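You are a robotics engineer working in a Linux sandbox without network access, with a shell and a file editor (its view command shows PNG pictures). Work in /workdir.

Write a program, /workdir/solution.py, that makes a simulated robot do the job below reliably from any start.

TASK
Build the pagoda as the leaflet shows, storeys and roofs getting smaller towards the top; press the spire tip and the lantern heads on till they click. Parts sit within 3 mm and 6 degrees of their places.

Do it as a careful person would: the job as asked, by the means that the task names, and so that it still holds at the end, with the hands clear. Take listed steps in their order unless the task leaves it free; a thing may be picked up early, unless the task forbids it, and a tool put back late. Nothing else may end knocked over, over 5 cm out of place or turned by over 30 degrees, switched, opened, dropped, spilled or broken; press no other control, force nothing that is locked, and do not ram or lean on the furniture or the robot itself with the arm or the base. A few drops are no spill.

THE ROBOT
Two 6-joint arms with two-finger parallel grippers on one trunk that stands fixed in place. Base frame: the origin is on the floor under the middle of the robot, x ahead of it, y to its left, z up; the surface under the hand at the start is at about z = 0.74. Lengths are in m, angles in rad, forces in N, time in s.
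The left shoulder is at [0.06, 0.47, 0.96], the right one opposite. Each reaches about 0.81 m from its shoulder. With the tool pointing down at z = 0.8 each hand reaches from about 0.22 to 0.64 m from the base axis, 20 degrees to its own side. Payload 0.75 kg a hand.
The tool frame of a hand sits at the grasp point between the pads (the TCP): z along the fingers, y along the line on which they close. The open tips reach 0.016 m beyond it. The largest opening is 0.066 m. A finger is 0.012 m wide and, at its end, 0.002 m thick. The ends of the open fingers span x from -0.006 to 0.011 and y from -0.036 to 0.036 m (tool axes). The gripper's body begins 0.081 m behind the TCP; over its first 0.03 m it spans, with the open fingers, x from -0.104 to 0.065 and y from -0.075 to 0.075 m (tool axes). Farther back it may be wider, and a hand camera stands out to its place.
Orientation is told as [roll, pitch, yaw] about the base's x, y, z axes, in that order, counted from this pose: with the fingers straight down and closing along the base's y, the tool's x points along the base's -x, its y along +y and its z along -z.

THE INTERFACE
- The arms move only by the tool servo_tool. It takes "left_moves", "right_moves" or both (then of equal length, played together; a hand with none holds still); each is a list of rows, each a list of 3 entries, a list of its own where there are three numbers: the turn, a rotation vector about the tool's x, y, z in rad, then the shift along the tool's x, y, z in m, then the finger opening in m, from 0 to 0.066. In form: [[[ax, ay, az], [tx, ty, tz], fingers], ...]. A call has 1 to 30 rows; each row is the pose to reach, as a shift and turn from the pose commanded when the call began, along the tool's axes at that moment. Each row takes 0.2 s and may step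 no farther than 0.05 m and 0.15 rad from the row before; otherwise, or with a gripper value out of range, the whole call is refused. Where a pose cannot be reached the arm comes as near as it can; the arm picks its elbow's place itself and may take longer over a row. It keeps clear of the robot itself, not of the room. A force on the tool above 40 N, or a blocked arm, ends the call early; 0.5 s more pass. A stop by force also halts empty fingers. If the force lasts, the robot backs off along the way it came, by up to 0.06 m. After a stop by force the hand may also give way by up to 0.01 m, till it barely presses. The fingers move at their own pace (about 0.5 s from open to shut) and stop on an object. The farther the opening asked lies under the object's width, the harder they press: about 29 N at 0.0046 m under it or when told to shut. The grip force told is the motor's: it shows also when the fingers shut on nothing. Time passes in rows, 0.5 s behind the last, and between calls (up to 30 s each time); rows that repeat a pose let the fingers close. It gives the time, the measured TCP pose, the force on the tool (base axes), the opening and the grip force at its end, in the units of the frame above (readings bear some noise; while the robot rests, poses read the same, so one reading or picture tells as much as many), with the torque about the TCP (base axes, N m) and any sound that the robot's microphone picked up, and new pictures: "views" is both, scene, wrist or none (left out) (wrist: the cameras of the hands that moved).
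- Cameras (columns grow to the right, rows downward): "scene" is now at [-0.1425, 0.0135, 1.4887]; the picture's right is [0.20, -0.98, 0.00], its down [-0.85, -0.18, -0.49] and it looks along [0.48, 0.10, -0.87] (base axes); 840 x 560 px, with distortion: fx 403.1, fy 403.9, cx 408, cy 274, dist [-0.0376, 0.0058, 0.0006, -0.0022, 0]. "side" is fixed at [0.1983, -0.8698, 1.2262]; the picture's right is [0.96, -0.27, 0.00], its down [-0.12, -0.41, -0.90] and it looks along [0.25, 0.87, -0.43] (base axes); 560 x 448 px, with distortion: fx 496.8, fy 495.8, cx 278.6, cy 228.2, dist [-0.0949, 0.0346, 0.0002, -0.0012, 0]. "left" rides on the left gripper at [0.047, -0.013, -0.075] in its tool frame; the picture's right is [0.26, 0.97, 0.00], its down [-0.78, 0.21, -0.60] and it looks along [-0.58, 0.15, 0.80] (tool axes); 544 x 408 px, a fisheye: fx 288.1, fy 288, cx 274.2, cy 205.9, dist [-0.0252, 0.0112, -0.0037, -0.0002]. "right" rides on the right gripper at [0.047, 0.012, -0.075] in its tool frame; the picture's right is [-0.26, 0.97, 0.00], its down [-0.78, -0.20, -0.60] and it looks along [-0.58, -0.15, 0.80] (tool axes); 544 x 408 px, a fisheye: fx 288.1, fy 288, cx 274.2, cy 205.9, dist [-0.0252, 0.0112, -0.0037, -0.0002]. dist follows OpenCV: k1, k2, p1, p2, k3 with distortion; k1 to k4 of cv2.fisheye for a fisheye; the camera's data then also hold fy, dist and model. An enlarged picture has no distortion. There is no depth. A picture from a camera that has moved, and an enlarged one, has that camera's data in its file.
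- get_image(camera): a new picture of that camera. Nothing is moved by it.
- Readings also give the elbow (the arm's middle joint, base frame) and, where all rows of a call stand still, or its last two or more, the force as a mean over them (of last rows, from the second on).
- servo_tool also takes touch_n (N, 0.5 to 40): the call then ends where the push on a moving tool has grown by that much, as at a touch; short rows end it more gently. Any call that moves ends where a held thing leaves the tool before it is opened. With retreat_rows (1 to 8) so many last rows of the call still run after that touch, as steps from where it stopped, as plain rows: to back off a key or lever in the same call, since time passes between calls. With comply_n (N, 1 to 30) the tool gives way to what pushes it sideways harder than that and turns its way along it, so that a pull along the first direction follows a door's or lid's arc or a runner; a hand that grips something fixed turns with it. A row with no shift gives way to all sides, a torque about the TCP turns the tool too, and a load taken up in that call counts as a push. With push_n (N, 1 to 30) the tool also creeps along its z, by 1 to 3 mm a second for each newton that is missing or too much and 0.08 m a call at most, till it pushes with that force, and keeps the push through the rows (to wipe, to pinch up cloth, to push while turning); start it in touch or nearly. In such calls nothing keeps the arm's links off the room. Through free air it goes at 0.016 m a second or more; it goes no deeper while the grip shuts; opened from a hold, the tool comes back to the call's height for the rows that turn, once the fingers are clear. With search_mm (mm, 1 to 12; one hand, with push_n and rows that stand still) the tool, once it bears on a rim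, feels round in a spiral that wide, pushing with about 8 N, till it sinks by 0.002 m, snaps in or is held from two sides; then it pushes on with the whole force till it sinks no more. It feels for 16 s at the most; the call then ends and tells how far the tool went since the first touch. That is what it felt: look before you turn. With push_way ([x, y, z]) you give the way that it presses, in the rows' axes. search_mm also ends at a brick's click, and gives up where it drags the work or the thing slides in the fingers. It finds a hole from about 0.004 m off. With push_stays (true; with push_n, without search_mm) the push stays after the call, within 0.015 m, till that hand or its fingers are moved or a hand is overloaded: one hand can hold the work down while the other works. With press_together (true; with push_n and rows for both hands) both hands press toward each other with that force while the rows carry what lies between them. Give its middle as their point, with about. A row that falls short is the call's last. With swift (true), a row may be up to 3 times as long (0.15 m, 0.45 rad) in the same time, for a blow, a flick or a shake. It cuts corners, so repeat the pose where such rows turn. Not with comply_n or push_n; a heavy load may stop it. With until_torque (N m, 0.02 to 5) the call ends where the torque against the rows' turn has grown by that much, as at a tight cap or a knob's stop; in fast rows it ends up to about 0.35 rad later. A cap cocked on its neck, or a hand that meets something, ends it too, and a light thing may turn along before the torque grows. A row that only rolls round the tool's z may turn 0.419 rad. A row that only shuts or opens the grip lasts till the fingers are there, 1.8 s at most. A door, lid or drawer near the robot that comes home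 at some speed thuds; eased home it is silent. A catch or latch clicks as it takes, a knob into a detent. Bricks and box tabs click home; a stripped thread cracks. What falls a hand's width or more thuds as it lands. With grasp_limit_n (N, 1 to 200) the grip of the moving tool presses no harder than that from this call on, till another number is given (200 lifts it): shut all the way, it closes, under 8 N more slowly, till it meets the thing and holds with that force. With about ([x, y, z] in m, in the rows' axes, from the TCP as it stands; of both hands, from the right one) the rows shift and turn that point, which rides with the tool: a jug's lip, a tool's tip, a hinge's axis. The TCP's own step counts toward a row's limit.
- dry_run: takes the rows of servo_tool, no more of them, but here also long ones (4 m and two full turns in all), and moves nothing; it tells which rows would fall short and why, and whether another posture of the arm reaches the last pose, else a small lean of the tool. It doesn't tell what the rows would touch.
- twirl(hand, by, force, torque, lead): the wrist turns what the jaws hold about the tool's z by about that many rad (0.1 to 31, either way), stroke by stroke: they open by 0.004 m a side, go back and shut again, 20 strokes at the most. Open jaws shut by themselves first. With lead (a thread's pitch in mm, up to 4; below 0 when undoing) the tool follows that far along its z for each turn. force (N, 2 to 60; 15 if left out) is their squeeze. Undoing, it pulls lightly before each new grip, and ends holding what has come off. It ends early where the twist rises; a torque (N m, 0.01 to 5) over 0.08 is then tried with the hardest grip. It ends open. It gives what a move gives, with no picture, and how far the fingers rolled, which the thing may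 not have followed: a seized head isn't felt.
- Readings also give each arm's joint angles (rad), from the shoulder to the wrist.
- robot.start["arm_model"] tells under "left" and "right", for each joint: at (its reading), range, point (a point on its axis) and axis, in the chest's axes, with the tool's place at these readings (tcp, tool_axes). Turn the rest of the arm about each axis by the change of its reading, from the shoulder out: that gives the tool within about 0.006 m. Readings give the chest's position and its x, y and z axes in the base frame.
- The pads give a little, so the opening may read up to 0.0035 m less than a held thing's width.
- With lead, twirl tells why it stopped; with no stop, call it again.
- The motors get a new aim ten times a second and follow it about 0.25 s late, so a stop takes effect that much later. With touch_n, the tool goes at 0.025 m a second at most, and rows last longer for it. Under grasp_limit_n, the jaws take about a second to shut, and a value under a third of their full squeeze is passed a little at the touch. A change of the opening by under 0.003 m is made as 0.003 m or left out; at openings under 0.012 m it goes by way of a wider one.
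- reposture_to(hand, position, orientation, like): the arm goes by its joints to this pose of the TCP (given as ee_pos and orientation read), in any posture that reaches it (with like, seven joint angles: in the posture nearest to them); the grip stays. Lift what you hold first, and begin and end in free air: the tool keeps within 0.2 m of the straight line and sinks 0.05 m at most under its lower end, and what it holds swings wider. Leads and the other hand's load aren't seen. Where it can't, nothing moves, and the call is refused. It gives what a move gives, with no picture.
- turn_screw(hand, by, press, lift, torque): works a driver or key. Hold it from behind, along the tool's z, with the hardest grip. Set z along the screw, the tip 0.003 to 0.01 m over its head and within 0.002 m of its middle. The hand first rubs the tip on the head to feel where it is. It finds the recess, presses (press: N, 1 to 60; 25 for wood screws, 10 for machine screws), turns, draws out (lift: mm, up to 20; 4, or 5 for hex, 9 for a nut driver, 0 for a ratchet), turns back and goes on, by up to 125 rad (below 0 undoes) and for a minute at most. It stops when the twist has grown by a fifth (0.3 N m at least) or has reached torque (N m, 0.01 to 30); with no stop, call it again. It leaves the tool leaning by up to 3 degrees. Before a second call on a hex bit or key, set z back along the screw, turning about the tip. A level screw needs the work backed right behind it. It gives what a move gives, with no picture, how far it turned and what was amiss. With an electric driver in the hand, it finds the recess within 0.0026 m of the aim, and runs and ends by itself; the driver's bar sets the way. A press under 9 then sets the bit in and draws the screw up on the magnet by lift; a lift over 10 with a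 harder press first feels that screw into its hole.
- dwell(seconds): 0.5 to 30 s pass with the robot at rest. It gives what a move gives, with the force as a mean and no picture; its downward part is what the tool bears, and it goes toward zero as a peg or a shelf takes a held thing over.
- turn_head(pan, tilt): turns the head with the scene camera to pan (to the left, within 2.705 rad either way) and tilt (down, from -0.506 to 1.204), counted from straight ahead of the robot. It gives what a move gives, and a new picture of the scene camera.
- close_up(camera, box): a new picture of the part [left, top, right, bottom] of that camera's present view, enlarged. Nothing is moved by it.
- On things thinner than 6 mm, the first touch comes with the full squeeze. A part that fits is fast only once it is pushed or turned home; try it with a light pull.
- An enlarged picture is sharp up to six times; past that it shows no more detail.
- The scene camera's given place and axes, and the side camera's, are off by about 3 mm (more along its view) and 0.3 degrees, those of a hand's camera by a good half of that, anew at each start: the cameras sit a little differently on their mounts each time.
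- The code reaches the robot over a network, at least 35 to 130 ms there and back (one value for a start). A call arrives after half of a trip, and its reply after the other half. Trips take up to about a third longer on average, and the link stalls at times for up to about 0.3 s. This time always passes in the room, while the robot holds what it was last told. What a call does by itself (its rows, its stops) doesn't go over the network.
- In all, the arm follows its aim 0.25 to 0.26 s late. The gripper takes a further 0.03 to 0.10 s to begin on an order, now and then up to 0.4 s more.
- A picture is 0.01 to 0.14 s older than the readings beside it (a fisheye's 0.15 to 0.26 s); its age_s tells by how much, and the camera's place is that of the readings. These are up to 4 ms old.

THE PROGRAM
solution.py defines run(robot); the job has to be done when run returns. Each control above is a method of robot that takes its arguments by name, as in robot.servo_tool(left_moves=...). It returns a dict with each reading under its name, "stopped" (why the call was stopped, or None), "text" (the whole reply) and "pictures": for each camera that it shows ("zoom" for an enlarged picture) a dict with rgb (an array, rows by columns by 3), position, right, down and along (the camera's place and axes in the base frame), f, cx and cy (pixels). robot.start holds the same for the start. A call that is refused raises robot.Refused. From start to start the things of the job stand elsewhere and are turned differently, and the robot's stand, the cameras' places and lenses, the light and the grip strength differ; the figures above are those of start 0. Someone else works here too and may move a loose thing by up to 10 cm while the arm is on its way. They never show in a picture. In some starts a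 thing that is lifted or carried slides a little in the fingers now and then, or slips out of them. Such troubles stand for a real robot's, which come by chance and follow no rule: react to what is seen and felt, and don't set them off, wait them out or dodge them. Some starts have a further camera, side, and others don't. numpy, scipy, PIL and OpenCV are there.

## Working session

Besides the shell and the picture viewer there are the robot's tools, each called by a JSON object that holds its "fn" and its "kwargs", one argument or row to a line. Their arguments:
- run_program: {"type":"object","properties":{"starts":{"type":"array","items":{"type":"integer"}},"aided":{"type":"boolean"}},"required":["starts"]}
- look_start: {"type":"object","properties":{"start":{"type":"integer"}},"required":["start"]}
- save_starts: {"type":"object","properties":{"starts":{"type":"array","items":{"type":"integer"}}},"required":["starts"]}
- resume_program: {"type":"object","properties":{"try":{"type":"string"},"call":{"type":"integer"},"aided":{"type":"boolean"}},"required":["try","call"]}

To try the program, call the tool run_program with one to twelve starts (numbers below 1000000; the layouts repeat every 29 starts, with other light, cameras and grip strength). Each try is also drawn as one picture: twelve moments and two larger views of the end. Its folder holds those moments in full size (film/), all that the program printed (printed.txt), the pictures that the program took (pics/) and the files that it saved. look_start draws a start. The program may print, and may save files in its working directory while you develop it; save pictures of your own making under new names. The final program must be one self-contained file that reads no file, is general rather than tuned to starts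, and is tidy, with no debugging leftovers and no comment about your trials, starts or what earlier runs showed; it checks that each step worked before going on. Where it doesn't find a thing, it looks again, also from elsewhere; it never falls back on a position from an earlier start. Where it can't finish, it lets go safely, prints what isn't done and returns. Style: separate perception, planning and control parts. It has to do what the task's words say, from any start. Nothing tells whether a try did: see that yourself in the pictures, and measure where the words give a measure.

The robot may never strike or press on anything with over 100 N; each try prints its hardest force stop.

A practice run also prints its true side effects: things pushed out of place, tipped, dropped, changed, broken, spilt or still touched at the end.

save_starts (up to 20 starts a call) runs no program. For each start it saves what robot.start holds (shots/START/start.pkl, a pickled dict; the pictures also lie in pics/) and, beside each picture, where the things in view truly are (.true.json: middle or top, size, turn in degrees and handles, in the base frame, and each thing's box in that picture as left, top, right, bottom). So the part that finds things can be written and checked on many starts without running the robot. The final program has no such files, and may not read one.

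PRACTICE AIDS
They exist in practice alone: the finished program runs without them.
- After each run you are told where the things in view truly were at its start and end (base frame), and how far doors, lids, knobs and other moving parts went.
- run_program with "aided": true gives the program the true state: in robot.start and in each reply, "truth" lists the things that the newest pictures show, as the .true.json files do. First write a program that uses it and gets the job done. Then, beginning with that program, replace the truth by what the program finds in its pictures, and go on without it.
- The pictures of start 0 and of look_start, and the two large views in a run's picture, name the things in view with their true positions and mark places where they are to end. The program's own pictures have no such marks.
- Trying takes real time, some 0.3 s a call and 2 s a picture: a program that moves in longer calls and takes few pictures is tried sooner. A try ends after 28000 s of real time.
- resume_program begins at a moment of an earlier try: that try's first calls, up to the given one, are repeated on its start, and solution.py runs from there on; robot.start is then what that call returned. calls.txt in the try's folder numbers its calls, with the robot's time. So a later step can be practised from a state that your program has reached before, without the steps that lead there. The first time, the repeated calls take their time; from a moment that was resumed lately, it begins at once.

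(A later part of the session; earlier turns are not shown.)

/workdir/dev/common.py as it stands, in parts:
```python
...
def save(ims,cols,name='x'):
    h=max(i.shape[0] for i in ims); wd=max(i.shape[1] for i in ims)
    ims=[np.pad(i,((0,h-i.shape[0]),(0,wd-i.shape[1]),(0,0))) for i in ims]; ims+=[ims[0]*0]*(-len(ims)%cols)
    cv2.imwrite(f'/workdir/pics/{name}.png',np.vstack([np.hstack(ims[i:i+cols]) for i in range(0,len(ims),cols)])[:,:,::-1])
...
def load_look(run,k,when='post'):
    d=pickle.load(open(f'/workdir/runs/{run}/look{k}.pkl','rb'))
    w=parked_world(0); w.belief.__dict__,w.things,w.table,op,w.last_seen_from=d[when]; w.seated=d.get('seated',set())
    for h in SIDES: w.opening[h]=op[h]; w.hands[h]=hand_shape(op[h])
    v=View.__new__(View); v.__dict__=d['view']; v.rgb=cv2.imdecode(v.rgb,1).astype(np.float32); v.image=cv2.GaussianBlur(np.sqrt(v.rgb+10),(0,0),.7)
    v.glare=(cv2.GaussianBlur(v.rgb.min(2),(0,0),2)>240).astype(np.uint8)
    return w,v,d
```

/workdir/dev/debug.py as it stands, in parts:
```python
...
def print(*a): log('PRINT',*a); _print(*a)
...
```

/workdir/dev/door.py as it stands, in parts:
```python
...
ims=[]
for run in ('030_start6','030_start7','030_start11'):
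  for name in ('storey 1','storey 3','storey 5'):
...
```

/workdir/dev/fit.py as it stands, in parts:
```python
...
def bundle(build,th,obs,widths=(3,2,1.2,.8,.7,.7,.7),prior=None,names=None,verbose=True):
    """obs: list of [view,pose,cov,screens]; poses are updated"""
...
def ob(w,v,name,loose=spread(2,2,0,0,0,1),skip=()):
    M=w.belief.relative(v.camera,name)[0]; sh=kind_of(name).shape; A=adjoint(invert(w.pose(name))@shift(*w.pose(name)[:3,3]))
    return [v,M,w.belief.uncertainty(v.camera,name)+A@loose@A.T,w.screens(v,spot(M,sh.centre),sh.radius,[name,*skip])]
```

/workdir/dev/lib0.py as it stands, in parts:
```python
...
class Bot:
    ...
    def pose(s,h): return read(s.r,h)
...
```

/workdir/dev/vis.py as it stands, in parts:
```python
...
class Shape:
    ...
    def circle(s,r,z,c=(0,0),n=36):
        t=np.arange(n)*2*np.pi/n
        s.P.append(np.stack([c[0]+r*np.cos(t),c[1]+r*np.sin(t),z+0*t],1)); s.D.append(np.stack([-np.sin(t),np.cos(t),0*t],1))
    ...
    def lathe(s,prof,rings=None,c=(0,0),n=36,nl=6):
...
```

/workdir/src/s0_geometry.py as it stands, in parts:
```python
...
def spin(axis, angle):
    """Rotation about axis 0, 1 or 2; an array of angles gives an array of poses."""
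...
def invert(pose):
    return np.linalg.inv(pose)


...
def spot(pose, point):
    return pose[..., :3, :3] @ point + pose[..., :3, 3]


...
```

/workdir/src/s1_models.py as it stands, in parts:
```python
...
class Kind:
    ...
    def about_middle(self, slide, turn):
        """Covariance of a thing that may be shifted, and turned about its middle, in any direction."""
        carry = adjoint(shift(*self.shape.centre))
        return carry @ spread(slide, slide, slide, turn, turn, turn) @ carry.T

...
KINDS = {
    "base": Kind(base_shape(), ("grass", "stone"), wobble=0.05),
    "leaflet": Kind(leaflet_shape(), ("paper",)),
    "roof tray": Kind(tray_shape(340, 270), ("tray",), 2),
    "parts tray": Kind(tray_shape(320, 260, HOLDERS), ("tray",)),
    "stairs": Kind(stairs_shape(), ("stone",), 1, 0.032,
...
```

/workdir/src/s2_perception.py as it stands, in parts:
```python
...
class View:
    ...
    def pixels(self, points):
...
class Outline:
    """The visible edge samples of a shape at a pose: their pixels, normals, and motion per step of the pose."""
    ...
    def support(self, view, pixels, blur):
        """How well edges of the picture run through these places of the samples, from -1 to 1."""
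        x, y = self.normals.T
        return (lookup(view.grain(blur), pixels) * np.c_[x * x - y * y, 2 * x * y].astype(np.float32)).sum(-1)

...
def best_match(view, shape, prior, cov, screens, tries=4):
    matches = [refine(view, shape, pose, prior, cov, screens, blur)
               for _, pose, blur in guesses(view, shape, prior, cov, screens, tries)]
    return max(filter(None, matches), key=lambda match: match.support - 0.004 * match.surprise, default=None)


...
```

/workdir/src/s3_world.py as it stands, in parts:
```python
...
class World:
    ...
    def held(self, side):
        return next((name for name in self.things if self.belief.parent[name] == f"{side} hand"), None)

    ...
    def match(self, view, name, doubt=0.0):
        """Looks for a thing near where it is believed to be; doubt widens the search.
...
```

```bash
cd /workdir; python - <<'E'
import json,glob
t=json.load(open(glob.glob('/workdir/shots/1/pics/*scene.true.json')[0]))
t=t if isinstance(t,list) else t.get('things',t)
print({x['name']:x.get('size') for x in t if 'spire' in x['name'] or 'fifth' in x['name']})
E
cat > dev/tipfit.py <<'E'
from fit import *
L={'030_start11':(161,163),'030_start13':(188,190),'030_start6':(178,180,190),'030_start7':(169,171),'031_start0':(213,215),'031_start1':(175,177),'031_start15':(170,),'031_start3':(189,191,193,195),'031_start4':(200,202,204,206),'031_start8':(212,214),'032_start4':(2,4),'033_start4':(2,4),'034_start46':(158,160),'034_start47':(214,216,218,220),'034_start48':(180,182)}
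obs=[];tags=[];W=[]
for run,ks in L.items():
    for k in ks:
        w,v,d=load_look(run,k); o=ob(w,v,'tip'); ray=np.r_[spot(o[1],KINDS['tip'].shape.centre)@o[1][:3,:3]*.03,0,0,0]
        o[2]=KINDS['tip'].about_middle(1,4)+np.outer(ray,ray); obs.append(o); tags.append((run,k)); W.append(w)
def build(t): return Shape().lathe((t[0],0),(t[1],t[2]),(t[3],t[4]),(t[5],t[6]))
th=[9,9,13.3,3.4,20.3,1.05,26]
for _ in range(3):
    for o in obs:
        m=best_match(o[0],build(th),o[1],o[2],o[3],8); o[1]=m.pose
    th=bundle(build,th,obs,prior=[1,.01,2,1,2,.5,2],names='r0 r1 z1 r2 z2 r3 z3'.split())
ims=[]
for o,t,w in zip(obs,tags,W):
    v=o[0]; O=Outline(v,build(th),o[1],o[3]); held=w.held(v.camera)=='tip'
    ref=(v.camera+' hand') if held else 'ring 3'
    R=invert(w.pose(ref))@w.pose(v.camera)@o[1]
    if not held:
        m=w.match(v,'ring 3')[0]; R=invert(m.pose)@o[1]; c=invert(m.pose)[:3,3]; R=spin(2,-np.arctan2(c[1],c[0]))@R
    print(t,'held' if held else '    ','%.2f'%O.support(v,O.pixels[None],1).mean(),(R[:3,3]*1e3).round(1),np.degrees(np.arcsin(R[:3,2])).round(1),'w%.1f'%(w.opening[v.camera]*1e3) if held else '')
    im=v.rgb.astype(np.uint8).copy()
    for p in O.pixels: cv2.circle(im,tuple(int(x*16) for x in p),20,(0,255,255),-1,cv2.LINE_AA,4)
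    ims.append(im)
pickle.dump((tags,[o[1] for o in obs]),open('tipposes.pkl','wb'))
save([ims[tags.index(t)] for t in (('034_start48',180),('033_start4',4),('031_start1',175))],3)
E
cd dev; python tipfit.py
```

```text
{'fifth storey': [0.036, 0.036, 0.024], 'fifth roof': [0.072, 0.072, 0.038], 'spire': [0.008, 0.008, 0.062], 'spire ring': [0.023, 0.023, 0.012]}
support 0.648 r0=9.15±0.02 r1=9.00±0.01 z1=13.16±0.04 r2=3.84±0.01 z2=19.64±0.06 r3=1.00±0.01 z3=25.24±0.08
support 0.731 r0=9.08±0.01 r1=9.00±0.01 z1=13.06±0.04 r2=4.01±0.01 z2=19.17±0.05 r3=1.01±0.01 z3=24.27±0.07
support 0.733 r0=9.09±0.01 r1=9.00±0.01 z1=13.04±0.04 r2=4.01±0.01 z2=19.13±0.05 r3=1.02±0.01 z3=24.22±0.07
('030_start11', 161) held 0.82 [-5.6 -0.  17.4] [ 58.8   0.1 -31.2] w16.5
('030_start11', 163)      0.84 [ 0.8 -0.1  9.4] [ 0.7 -0.9 88.8] 
('030_start13', 188) held 0.72 [-2.8  0.  17.7] [ 44.8  -0.5 -45.2] w16.3
('030_start13', 190)      0.79 [-0.1 -1.4 12.8] [-0.8 -2.8 87.1] 
('030_start6', 178) held 0.76 [-5.9  0.1 16. ] [ 61.1  -0.4 -28.9] w16.6
('030_start6', 180)      0.82 [-1.1  0.4 14.8] [ 0.1 -0.1 89.9] 
('030_start6', 190)      0.62 [ 1.6 -1.7 11.4] [-1.4  0.9 88.3] 
('030_start7', 169) held 0.88 [-6.6  0.1 13.5] [ 74.5   0.  -15.5] w16.7
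('030_start7', 171)      0.86 [-1.4 -0.3 11.2] [ 0.1 -0.9 89.1] 
('031_start0', 213) held 0.78 [-3.5  0.1 17.4] [ 44.5  -1.  -45.5] w16.7
('031_start0', 215)      0.80 [-0.6 -0.1 12.9] [-2.9  0.3 87.1] 
('031_start1', 175) held 0.81 [-5.8 -0.  16. ] [ 60.9  -0.  -29.1] w16.5
('031_start1', 177)      0.83 [ 0.2 -0.4 14.7] [-2.9 -1.2 86.9] 
('031_start15', 170) held 0.71 [-4.4 -0.  18.1] [ 44.3   1.4 -45.7] w16.6
('031_start3', 189) held 0.85 [-5.2  0.  15.8] [ 59.9   0.2 -30.1] w16.6
('031_start3', 191)      0.87 [-0.9 -0.1 15.2] [ 0.6  0.3 89.3] 
('031_start3', 193)      0.44 [ 8.6  0.7 15. ] [ 2.3 -1.4 87.3] 
('031_start3', 195)      0.47 [10.8  0.8 21.4] [ 1.1 -2.1 87.6] 
('031_start4', 200) held 0.72 [-3.   0.4 17.9] [ 43.5  -0.8 -46.5] w16.6
('031_start4', 202)      0.77 [-0.3 -0.3 14.1] [-1.5  1.3 88. ] 
('031_start4', 204)      0.67 [-1.7 -0.1 13.8] [-1.8  0.5 88.2] 
('031_start4', 206)      0.64 [-0.2  0.1 10.6] [ 1.2 -2.1 87.6] 
('031_start8', 212) held 0.48 [ 4.1  0.1 19.6] [ -1.6   0.5 -88.4] w16.8
('031_start8', 214)      0.63 [0.  0.  9.7] [-0.6  0.2 89.3] 
('032_start4', 2)      0.70 [-2.7 -0.2 15.8] [-1.   1.7 88. ] 
('032_start4', 4)      0.66 [-3.9 -1.1 12.2] [-0.3  0.5 89.4] 
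('033_start4', 2)      0.69 [-1.6 -0.  14.9] [ 1.7  0.7 88.1] 
('033_start4', 4)      0.64 [-0.5 -0.1 10.7] [-1.   0.7 88.8] 
('034_start46', 158) held 0.70 [-4.2 -0.1 17.9] [ 45.4   1.8 -44.5] w16.8
('034_start46', 160)      0.73 [-1.3  0.  11.1] [-1.5 -0.6 88.3] 
('034_start47', 214) held 0.83 [-5.8 -0.  17.6] [ 60.3   0.5 -29.7] w16.4
('034_start47', 216)      0.85 [ 0.   0.4 16.9] [ 0.9 -1.2 88.5] 
('034_start47', 218)      0.67 [-0.1 -0.1 14.5] [-1.3  0.3 88.6] 
('034_start47', 220)      0.73 [ 1.4  0.6 10.6] [-0.3  0.1 89.7] 
('034_start48', 180) held 0.80 [-5.6  0.1 17.1] [ 59.2  -0.3 -30.8] w16.6
('034_start48', 182) held 0.81 [-5.6  0.1 17.1] [ 59.3  -0.3 -30.7] w16.6
```

View /workdir/pics/x.png

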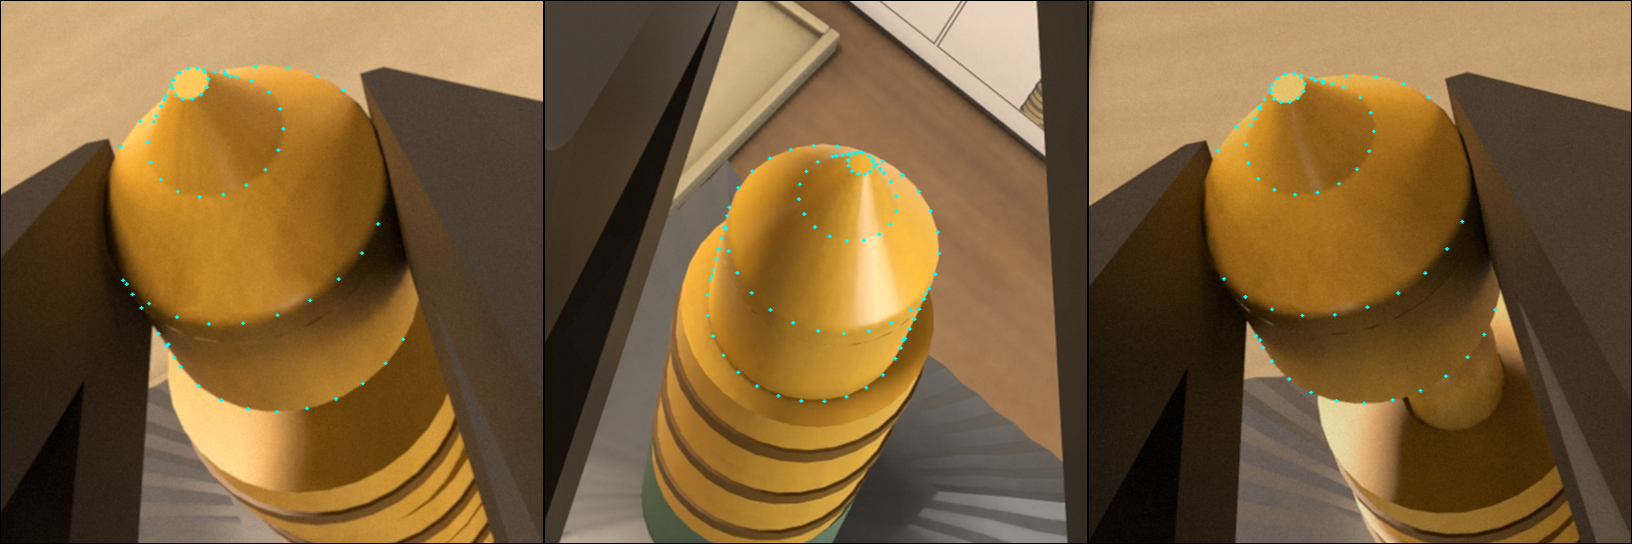

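```bash
cd /workdir; wc -l src/*; cat src/s0_geometry.py src/s1_models.py
```

```text
   119 src/s0_geometry.py
   306 src/s1_models.py
   308 src/s2_perception.py
   466 src/s3_world.py
   400 src/s4_planning.py
   237 src/s5_control.py
   402 src/s6_job.py
  2238 total
"""Builds the model pagoda with two arms, guided by the head camera and the hand cameras.

The file has six parts: geometry, models of the kit and the robot, perception, planning, control, the job.
Lengths are in metres, except in the models, which are drawn in millimetres.
"""
import contextlib
import itertools
from collections import Counter
from dataclasses import dataclass, field

import cv2
import numpy as np
from scipy.spatial import ConvexHull
from scipy.spatial.transform import Rotation

# ======================================================================================================
# Geometry
# ======================================================================================================

MM = 1e-3
DEG = np.pi / 180
UP = np.array([0.0, 0.0, 1.0])
SIDES = ("left", "right")
SHOULDER = {"left": np.array([0.06, 0.47, 0.96]), "right": np.array([0.06, -0.47, 0.96])}
UPPER_ARM, FOREARM, HAND, CRANK = 0.30594, 0.3, 0.1997, 0.1974
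JOINT_LOW = np.array([-3.05, -1.815, 0.035, -3.05, -1.83, -3.05])
JOINT_HIGH = np.array([3.05, 1.222, 3.107, 3.05, 2.2, 3.05])
TOOL_DOWN = np.diag([-1.0, 1.0, -1.0, 1.0])
norm = np.linalg.norm


def shift(x=0.0, y=0.0, z=0.0):
    pose = np.eye(4)
    pose[:3, 3] = x, y, z
    return pose


def spin(axis, angle):
    """Rotation about axis 0, 1 or 2; an array of angles gives an array of poses."""
    pose = np.zeros(np.shape(angle) + (4, 4)) + np.eye(4)
    i, j = (axis + 1) % 3, (axis + 2) % 3
    pose[..., i, i] = pose[..., j, j] = np.cos(angle)
    pose[..., j, i], pose[..., i, j] = np.sin(angle), -np.sin(angle)
    return pose


def invert(pose):
    return np.linalg.inv(pose)


def apply(pose, points):
    return points @ np.swapaxes(pose[..., :3, :3], -1, -2) + pose[..., None, :3, 3]


def spot(pose, point):
    return pose[..., :3, :3] @ point + pose[..., :3, 3]


def twist(step):
    """The pose for a shift and a rotation vector."""
    pose = shift(*step[:3])
    pose[:3, :3] = cv2.Rodrigues(np.array(step[3:], float))[0]
    return pose


def untwist(pose):
    return np.r_[pose[:3, 3], Rotation.from_matrix(pose[:3, :3]).as_rotvec()]


def adjoint(pose):
    """Carries small steps from the axes of a pose to the axes it is given in."""
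    carry = np.zeros((6, 6))
    carry[:3, :3] = carry[3:, 3:] = pose[:3, :3]
    carry[:3, 3:] = np.cross(pose[:3, 3], pose[:3, :3], axisb=0, axisc=0)
    return carry


def spread(x, y, z, roll, pitch, yaw):
    """Covariance of a pose from standard deviations in millimetres and degrees."""
    return np.diag(np.r_[np.array([x, y, z]) * MM, np.array([roll, pitch, yaw]) * DEG] ** 2)


def links(side, q):
    """The frames behind the six joints, and the tool's."""
    waist = shift(*SHOULDER[side]) @ spin(2, q[..., 0])
    upper = waist @ spin(1, q[..., 1] + CRANK)
    elbow = upper @ shift(z=UPPER_ARM) @ spin(1, q[..., 2] - CRANK)
    roll = elbow @ spin(2, q[..., 3])
    pitch = roll @ shift(z=FOREARM) @ spin(1, q[..., 4])
    wrist = pitch @ spin(2, q[..., 5])
    return waist, upper, elbow, roll, pitch, wrist, wrist @ shift(z=HAND)


def forward(side, q):
    return links(side, q)[-1]


def inverse(side, tool):
    """Joint angles for tool poses, with elbow up and wrist bent forwards; the arm stretches if it must."""
    wrist = tool[..., :3, 3] - HAND * tool[..., :3, 2] - SHOULDER[side]
    cosine = ((wrist ** 2).sum(-1) - UPPER_ARM ** 2 - FOREARM ** 2) / (2 * UPPER_ARM * FOREARM)
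    bend = np.arccos(np.clip(cosine, -1, 1))
    waist = np.arctan2(wrist[..., 1], wrist[..., 0])
    lean = (np.arctan2(norm(wrist[..., :2], axis=-1), wrist[..., 2])
            - np.arctan2(FOREARM * np.sin(bend), UPPER_ARM + FOREARM * np.cos(bend)))
    rest = spin(1, -lean - bend) @ spin(2, -waist) @ tool
    return np.stack([waist, lean - CRANK, bend + CRANK, np.arctan2(rest[..., 1, 2], rest[..., 0, 2]),
                     np.arccos(np.clip(rest[..., 2, 2], -1, 1)),
                     np.arctan2(rest[..., 2, 1], -rest[..., 2, 0])], -1)


def arm_jacobian(side, q, point=None):
    """Motion of a point on the tool (the TCP if none is given) per joint, in the base's axes."""
    *frames, tool = links(side, q)
    axes = np.array([frame[:3, k] for frame, k in zip(frames, (2, 1, 1, 2, 1, 2))])
    levers = (tool[:3, 3] if point is None else point) - np.array([frame[:3, 3] for frame in frames])
    return np.hstack([np.cross(axes, levers), axes]).T


# ======================================================================================================
# Models of the kit and the robot (drawn in millimetres)
# ======================================================================================================

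def rectangle(width, depth, z, y=0.0, x=0.0):
    return np.array([[x + a * width / 2, y + b * depth / 2, z] for a, b in ((-1, -1), (1, -1), (1, 1), (-1, 1))])


class Shape:
    """A rigid thing: samples of its edges, cones that give outlines, and convex solids that fill it."""

    def __init__(self):
        self.points, self.tangents, self.corners = np.zeros((3, 0, 3))
        self.cones, self.solids, self.pieces = [], [], []

    def _add(self, points, tangents):
        self.points = np.vstack([self.points, points * MM])
        self.tangents = np.vstack([self.tangents, np.broadcast_to(tangents, points.shape)])

    def line(self, a, b, count=None):
        a, b = np.array(a, float), np.array(b, float)
        count = count or int(np.clip(1.3 * np.sqrt(norm(b - a)), 2, 24))
        share = 0.05 + 0.9 * (np.arange(count)[:, None] + 0.5) / count
        self._add(a + share * (b - a), (b - a) / norm(b - a))

    def loop(self, corners):
        for a, b in zip(corners, np.roll(corners, -1, 0)):
            self.line(a, b)

    def circle(self, radius, z, x=0.0, y=0.0):
        angle = np.linspace(0, 2 * np.pi, int(10 + 2 * radius), endpoint=False)
        cos, sin = np.cos(angle), np.sin(angle)
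        self._add(np.c_[x + radius * cos, y + radius * sin, z + 0 * cos], np.c_[-sin, cos, 0 * cos])
        return self

    def solid(self, *corners):
        corners = np.vstack(corners) * MM
        self.solids.append(np.unique(ConvexHull(corners).equations.round(7), axis=0))
        self.pieces.append(corners)
        self.corners = np.vstack(self.pieces)
        return self

    def block(self, low, high):
        self.loop(low)
        self.loop(high)
        for a, b in zip(low, high):
            self.line(a, b)
        return self.solid(low, high)

    def lathe(self, *profile, rims=None, x=0.0, y=0.0):
        """A turned body from (radius, height) pairs; rims lists the pairs that are sharp edges."""
        angle = np.arange(16) * np.pi / 8
        for index, (radius, z) in enumerate(profile):
            if rims is None or index in rims:
                self.circle(radius, z, x, y)
        for low, high in zip(profile, profile[1:]):
            self.cones.append(np.r_[low, high, x, y] * MM)
            self.solid(*[np.c_[x + 0.99 * r * np.cos(angle), y + 0.99 * r * np.sin(angle), z + 0 * angle]
                         for r, z in (low, high)])
        return self

    def peg(self, z, y=0.0):
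        low, neck, top = (rectangle(w, w, z + h, y) for w, h in ((23.7, 0), (23.7, 7.5), (21.3, 10)))
        self.block(low, neck).loop(top)
        return self.solid(neck, top)

    @property
    def centre(self):
        return (self.corners.min(0) + self.corners.max(0)) / 2

    @property
    def radius(self):
        return norm(self.corners - self.centre, axis=1).max()

    def outline(self, eye):
        """Edge samples and their directions, with the outlines of round faces as seen from the eye."""
        points, tangents = [self.points], [self.tangents]
        for r0, z0, r1, z1, x, y in self.cones:
            cosine = (r0 + (r1 - r0) / (z1 - z0) * (eye[2] - z0)) / (norm(eye[:2] - [x, y]) + 1e-9)
            count = int(2 + (z1 - z0) / 0.0025)
            share = (np.arange(count)[:, None] + 0.5) / count
            for sign in (-1, 1) if abs(cosine) < 1 else ():
                angle = np.arctan2(eye[1] - y, eye[0] - x) + sign * np.arccos(cosine)
                a, b = (np.array([x + r * np.cos(angle), y + r * np.sin(angle), z]) for r, z in ((r0, z0), (r1, z1)))
                points.append(a + share * (b - a))
                tangents.append(np.tile((b - a) / norm(b - a), (count, 1)))
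        return np.vstack(points), np.vstack(tangents)

    def hides(self, eye, points, grow=-0.1 * MM):
        """Which points lie behind this shape, seen from the eye."""
        hidden = np.zeros(len(points), bool)
        for planes in self.solids:
            near = planes[:, :3] @ eye + planes[:, 3] - grow
            far = points @ planes[:, :3].T + planes[:, 3] - grow
            crossing = near / (near - far + 1e-12)
            enter = np.where(near > 0, np.where(far > 0, 2, crossing), 0).max(1)
            leave = np.where((near <= 0) & (far > 0), crossing, 1).min(1)
            hidden |= enter < leave
        return hidden

    def distance(self, points):
        """A lower bound on the distance of points from this shape; below zero inside it."""
        return np.min([(points @ planes[:, :3].T + planes[:, 3]).max(-1) for planes in self.solids], 0)


def base_shape():
    shape = Shape().block(rectangle(166, 176, 4), rectangle(166, 176, 14))
    shape.solid(rectangle(170, 180, 0), rectangle(170, 180, 4)).loop(rectangle(170, 180, 4))
    shape.block(rectangle(84, 84, 14, 25), rectangle(84, 84, 30, 25)).peg(30, 25)
    shape.loop(rectangle(32.8, 24.8, 14, -30.5))
    for x in (-62, 62):
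        shape.circle(6.4, 14, x, -68)
    return shape


def stairs_shape():
    shape = Shape()
    shape.loop(rectangle(32, 24, 0))
    for sign in (-1, 1):
        top = np.array([[16, -12, 21], [16, 12, 31], [12, 12, 31], [12, -12, 21]]) * [sign, 1, 1]
        shape.solid(top, top * [1, 1, 0]).loop(top)
        for corner in top[:2]:
            shape.line(corner, corner * [1, 1, 0])
    for step in range(4):
        y, z = 6 * step - 12, 14 + 4 * step
        shape.line([-12, y, z], [12, y, z])
        shape.line([-12, y + 6, z], [12, y + 6, z])
        shape.solid(*[rectangle(24, 12 - y, height, (12 + y) / 2) for height in (0, z)])
    return shape


def storey_shape(width):
    shape = Shape().block(rectangle(width, width, 0), rectangle(width, width, 24))
    for z in (0, 24):
        shape.loop(rectangle(24.7, 24.7, z))
    for quarter in spin(2, np.arange(4) * np.pi / 2):
        for a, b in ((0.19, 0.43), (-0.19, -0.43)):
            window = [[x * width, -width / 2, z] for x, z in ((a, 3.3), (b, 3.3), (b, 19.3), (a, 19.3))]
            for corner, following in zip(window, np.roll(window, -1, 0)):
                shape.line(spot(quarter, corner), spot(quarter, following), 3)
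    return shape


def roof_shape(width, top):
    shape, along = Shape(), np.linspace(-1, 1, 11)
    eave = np.c_[along * width / 2, np.full(11, -width / 2), 12 + 4.2 * abs(along) ** 3]
    for edge in apply(spin(2, np.arange(4) * np.pi / 2), eave):
        for a, b in zip(edge, edge[1:]):
            shape.line(a, b, 2)
    shape.solid(rectangle(width - 1, width - 1, 8), rectangle(width - 1, width - 1, 11.5), rectangle(23, 23, 21.5))
    shape.solid(rectangle(23.7, 23.7, 0), rectangle(23.7, 23.7, 8))
    if top:
        shape.lathe((11.9, 22), (11.9, 38)).circle(4.3, 38)
        return shape
    return shape.peg(22)


def tray_shape(length, width, holders=()):
    shape = Shape().solid(rectangle(length, width, 0), rectangle(length, width, 6))
    for inset, z in ((0, 0), (0, 9.6), (7, 9.6), (7, 6)):
        shape.loop(rectangle(length - inset, width - inset, z))
    for sign in (-1, 1):
        shape.solid(*[rectangle(length, 3.5, z, y=sign * (width - 3.5) / 2) for z in (6, 9.6)])
        shape.solid(*[rectangle(3.5, width, z, x=sign * (length - 3.5) / 2) for z in (6, 9.6)])
    for x, y, radius, bore, top in holders:
        shape.lathe((radius, 6), (radius, top), x=x, y=y).circle(bore, top, x, y)
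    return shape


def leaflet_shape():
    shape = Shape()
    face = np.array([[x, y, z] for x, z, side in ((-74, 3, 1), (74, 260, -1)) for y in (-210 * side, 210 * side)])
    shape.loop(face)
    return shape.solid(face, face * [1, 1, 0])


def finger_point(sign, opening, x, z, outward=0.0):
    return [x, sign * (opening / MM / 2 - 0.16 + 0.096 * (16 - z) + outward), z]


def hand_shape(opening):
    """The gripper in the tool's axes. Only the fingers have edges: they calibrate the hand camera."""
    shape = Shape()
    for sign in (-1, 1):
        toe, heel, back, front, toe_out, heel_out, back_out, front_out, eye, eye_back, eye_front = (
            finger_point(sign, opening, *where) for where in (
                (9.1, 15.5), (-0.8, 15.5), (-24, -50), (20, -40), (9.1, 15.5, 1.6), (-0.8, 15.5, 1.6),
                (-24, -50, 22), (20, -40, 20.7), (2.55, -3.6), (-15.8, -55), (13.1, -42)))
        for a, b in ((toe, heel), (heel, back), (toe, front), (toe_out, front_out), (eye, eye_back),
                     (eye, eye_front)):
            shape.line(a, b)
        shape.solid(toe, heel, back, front, toe_out, heel_out, back_out, front_out)
        shape.solid(*[finger_point(sign, opening, x, z, outward) for outward in (0, 22) for x, z in (
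            (20, -41), (29, -50), (30, -58), (22, -82), (-18, -82), (-26, -55))])
    shape.solid(rectangle(60, 150, -82), rectangle(70, 150, -115))
    shape.solid(rectangle(50, 46, -83, x=-80), rectangle(90, 46, -150, x=-60))
    return shape.solid(rectangle(60, 50, -115), rectangle(60, 50, -220))


def hand_probes(opening):
    """Balls (x, y, z, radius) that cover the gripper, with a safety margin that grows away from the tips."""
    balls = []
    for sign, z in itertools.product((-1, 1), (15.5, 11, 6, 0, -8, -18, -30, -42, -55, -70)):
        rise = 15.5 - max(z, -50)
        for x in np.linspace(-0.8 - 0.355 * rise, 9.1 + 0.2 * rise + 7 * (z < -45), 3):
            balls += [finger_point(sign, opening, x, z, outward) + [0.05 * rise]
                      for outward in (0, min(1.6 + 0.35 * rise, 22))]
    balls += [[x, y, -98, 22] for x in (-17, 17) for y in (-60, -30, 0, 30, 60)]
    balls += [[53, y, -83, 19] for y in (-10, 10)] + [[-80, 0, -108, 36], [-55, 0, -128, 32]]
    balls += [[0, 0, z, 42] for z in (-135, -170, -205)]
    return np.array(balls) * MM


def grips(heights, depth, quarter=0):
    """Tool poses on a part: all leans about the closing line, camera to either side, at several heights."""
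    return np.array([spin(2, quarter * np.pi / 2) @ shift(z=height * MM) @ spin(1, lean * DEG) @ TOOL_DOWN
                     @ shift(-3.6 * MM, 0, (depth - 15.5) * MM)
                     for height in heights for lean in range(-165, 181, 15)])


def resting(shape, *attitudes):
    """Poses in which the shape lies on the plane z = 0, with its centre over the origin."""
    return [shift(*-spot(pose, shape.centre)[:2], -apply(pose, shape.corners)[:, 2].min()) @ pose
            for pose in attitudes]


@dataclass(eq=False)
class Kind:
    """A type of thing. Its first `usual` rests are those it is normally found in; it is pressed on at `knob`.

    It may be off level by about `wobble` degrees on the floor, and by `play` degrees in its seat.
    A `reversible` thing has the same shape at both ends. A fit with less support than `faintest` isn't believed.
    """
    shape: Shape
    colours: tuple
    folds: int = 1
    width: float = 0.0
    grips: np.ndarray = None
    attitudes: tuple = (np.eye(4),)
    usual: int = 1
    wobble: float = 0.2
    play: float = 0.4
    knob: float = 0.0
    reversible: bool = False
    faintest: float = 0.4
    rests: list = field(init=False)
    turns: np.ndarray = field(init=False)

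    def __post_init__(self):
        self.rests = resting(self.shape, *self.attitudes)
        self.turns = spin(2, np.arange(self.folds) * 2 * np.pi / self.folds)

    def headings(self, rest):
        """The turns about the upright, in even steps, that make a difference to a thing in this rest."""
        return spin(2, np.arange(ROUND // self.folds if abs(rest[2, 2]) > 0.99 else ROUND) * 2 * np.pi / ROUND)

    def tumbles(self, steepest=180):
        """Attitudes in even steps, up to a tilt, that make a difference to this thing."""
        return np.array([spin(2, way) @ spin(1, tilt) @ spin(2, turn - way)
                         for tilt in np.arange(0, min(steepest, 90 if self.reversible else 180) + 1, 18) * DEG
                         for way in np.linspace(0, 2 * np.pi, int(1.5 + 19 * np.sin(tilt)), endpoint=False)
                         for turn in np.arange(0, 359 / self.folds, 22.5) * DEG])

    def about_middle(self, slide, turn):
        """Covariance of a thing that may be shifted, and turned about its middle, in any direction."""
        carry = adjoint(shift(*self.shape.centre))
        return carry @ spread(slide, slide, slide, turn, turn, turn) @ carry.T

    def looseness(self, rest, slide):
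        """Covariance of a thing at rest whose place along the floor is known to so many millimetres."""
        carry = adjoint(invert(rest))
        return carry @ spread(slide, slide, 0.2 + 0.7 * self.wobble, self.wobble, self.wobble, 5) @ carry.T


ROUND = 24
HOLDERS = ((-115, -35, 12, 6.8, 15), (-115, 20, 12, 6.8, 15), (30, -90, 10, 4.9, 20))
UPRIGHT, LYING, UPSIDE_DOWN = spin(1, np.array([0, 90, 180]) * DEG)
KINDS = {
    "base": Kind(base_shape(), ("grass", "stone"), wobble=0.05),
    "leaflet": Kind(leaflet_shape(), ("paper",)),
    "roof tray": Kind(tray_shape(340, 270), ("tray",), 2),
    "parts tray": Kind(tray_shape(320, 260, HOLDERS), ("tray",)),
    "stairs": Kind(stairs_shape(), ("stone",), 1, 0.032,
                   np.vstack([grips((19, 21), 3.5, 1), grips((19, 21), 3.5, 3)])),
    "post": Kind(Shape().lathe((6, 0), (6, 30)).lathe((3.5, 30), (3.5, 37.2), (2.5, 39), rims=(0, 2)),
                 ("stone",), ROUND, 0.012, np.vstack([grips((24,), 5), grips((23,), 2.5)]), (UPRIGHT, LYING),
                 play=2.2, faintest=0.28),
    "head": Kind(Shape().lathe((10.5, 0), (10.5, 10.7), rims=(0,)).circle(10.77, 4.9).circle(10.77, 9)
                 .lathe((12.7, 10.7), (12.7, 11.9), (2.9, 19), (2, 23)), ("stone", "gold"), ROUND, 0.025,
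                 grips((8, 10, 12), 5), (UPRIGHT, spin(1, 78 * DEG), spin(1, 134 * DEG)), knob=19),
    "spire": Kind(Shape().lathe((2.8, 0), (3.95, 1.8), (3.95, 60.2), (2.8, 62), rims=(0, 3)), ("gold",), ROUND,
                  0.0079, np.vstack([grips((28, 50), 6), grips((36,), 2.5)]), (UPRIGHT, LYING), wobble=1.5,
                  play=1.4, reversible=True),
    "ring": Kind(Shape().lathe((11.4, 0), (11.4, 12)).circle(4.4, 0).circle(4.4, 12).circle(11.4, 5).circle(11.4, 7),
                 ("gold",), ROUND, 0.0228, grips((6.3, 8, 9.5), 3.5), (UPRIGHT, LYING), reversible=True),
    "tip": Kind(Shape().lathe((8.9, 0), (8.9, 13.3), (3.4, 20.5), (0.8, 26.7), rims=(0, 1, 3)).circle(4, 0),
                ("gold",), ROUND, 0.0178, grips((8, 10), 4), (LYING, UPRIGHT, spin(1, 125 * DEG)), 3,
                wobble=0.8, knob=20.5, faintest=0.32),
}
for level in range(5):
    KINDS[f"storey {level + 1}"] = Kind(storey_shape(56 - 5 * level), ("red",), 4, (56 - 5 * level) * MM,
                                        grips((13,), 6), (UPRIGHT, LYING, UPSIDE_DOWN), reversible=True)
    KINDS[f"roof {level + 1}"] = Kind(roof_shape(112 - 10 * level, level == 4), ("slate",), 4, 0.0237,
                                      grips((31.5,), 6) if level == 4 else grips((27.5, 29, 30.5), 3.5), wobble=2.5)
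```

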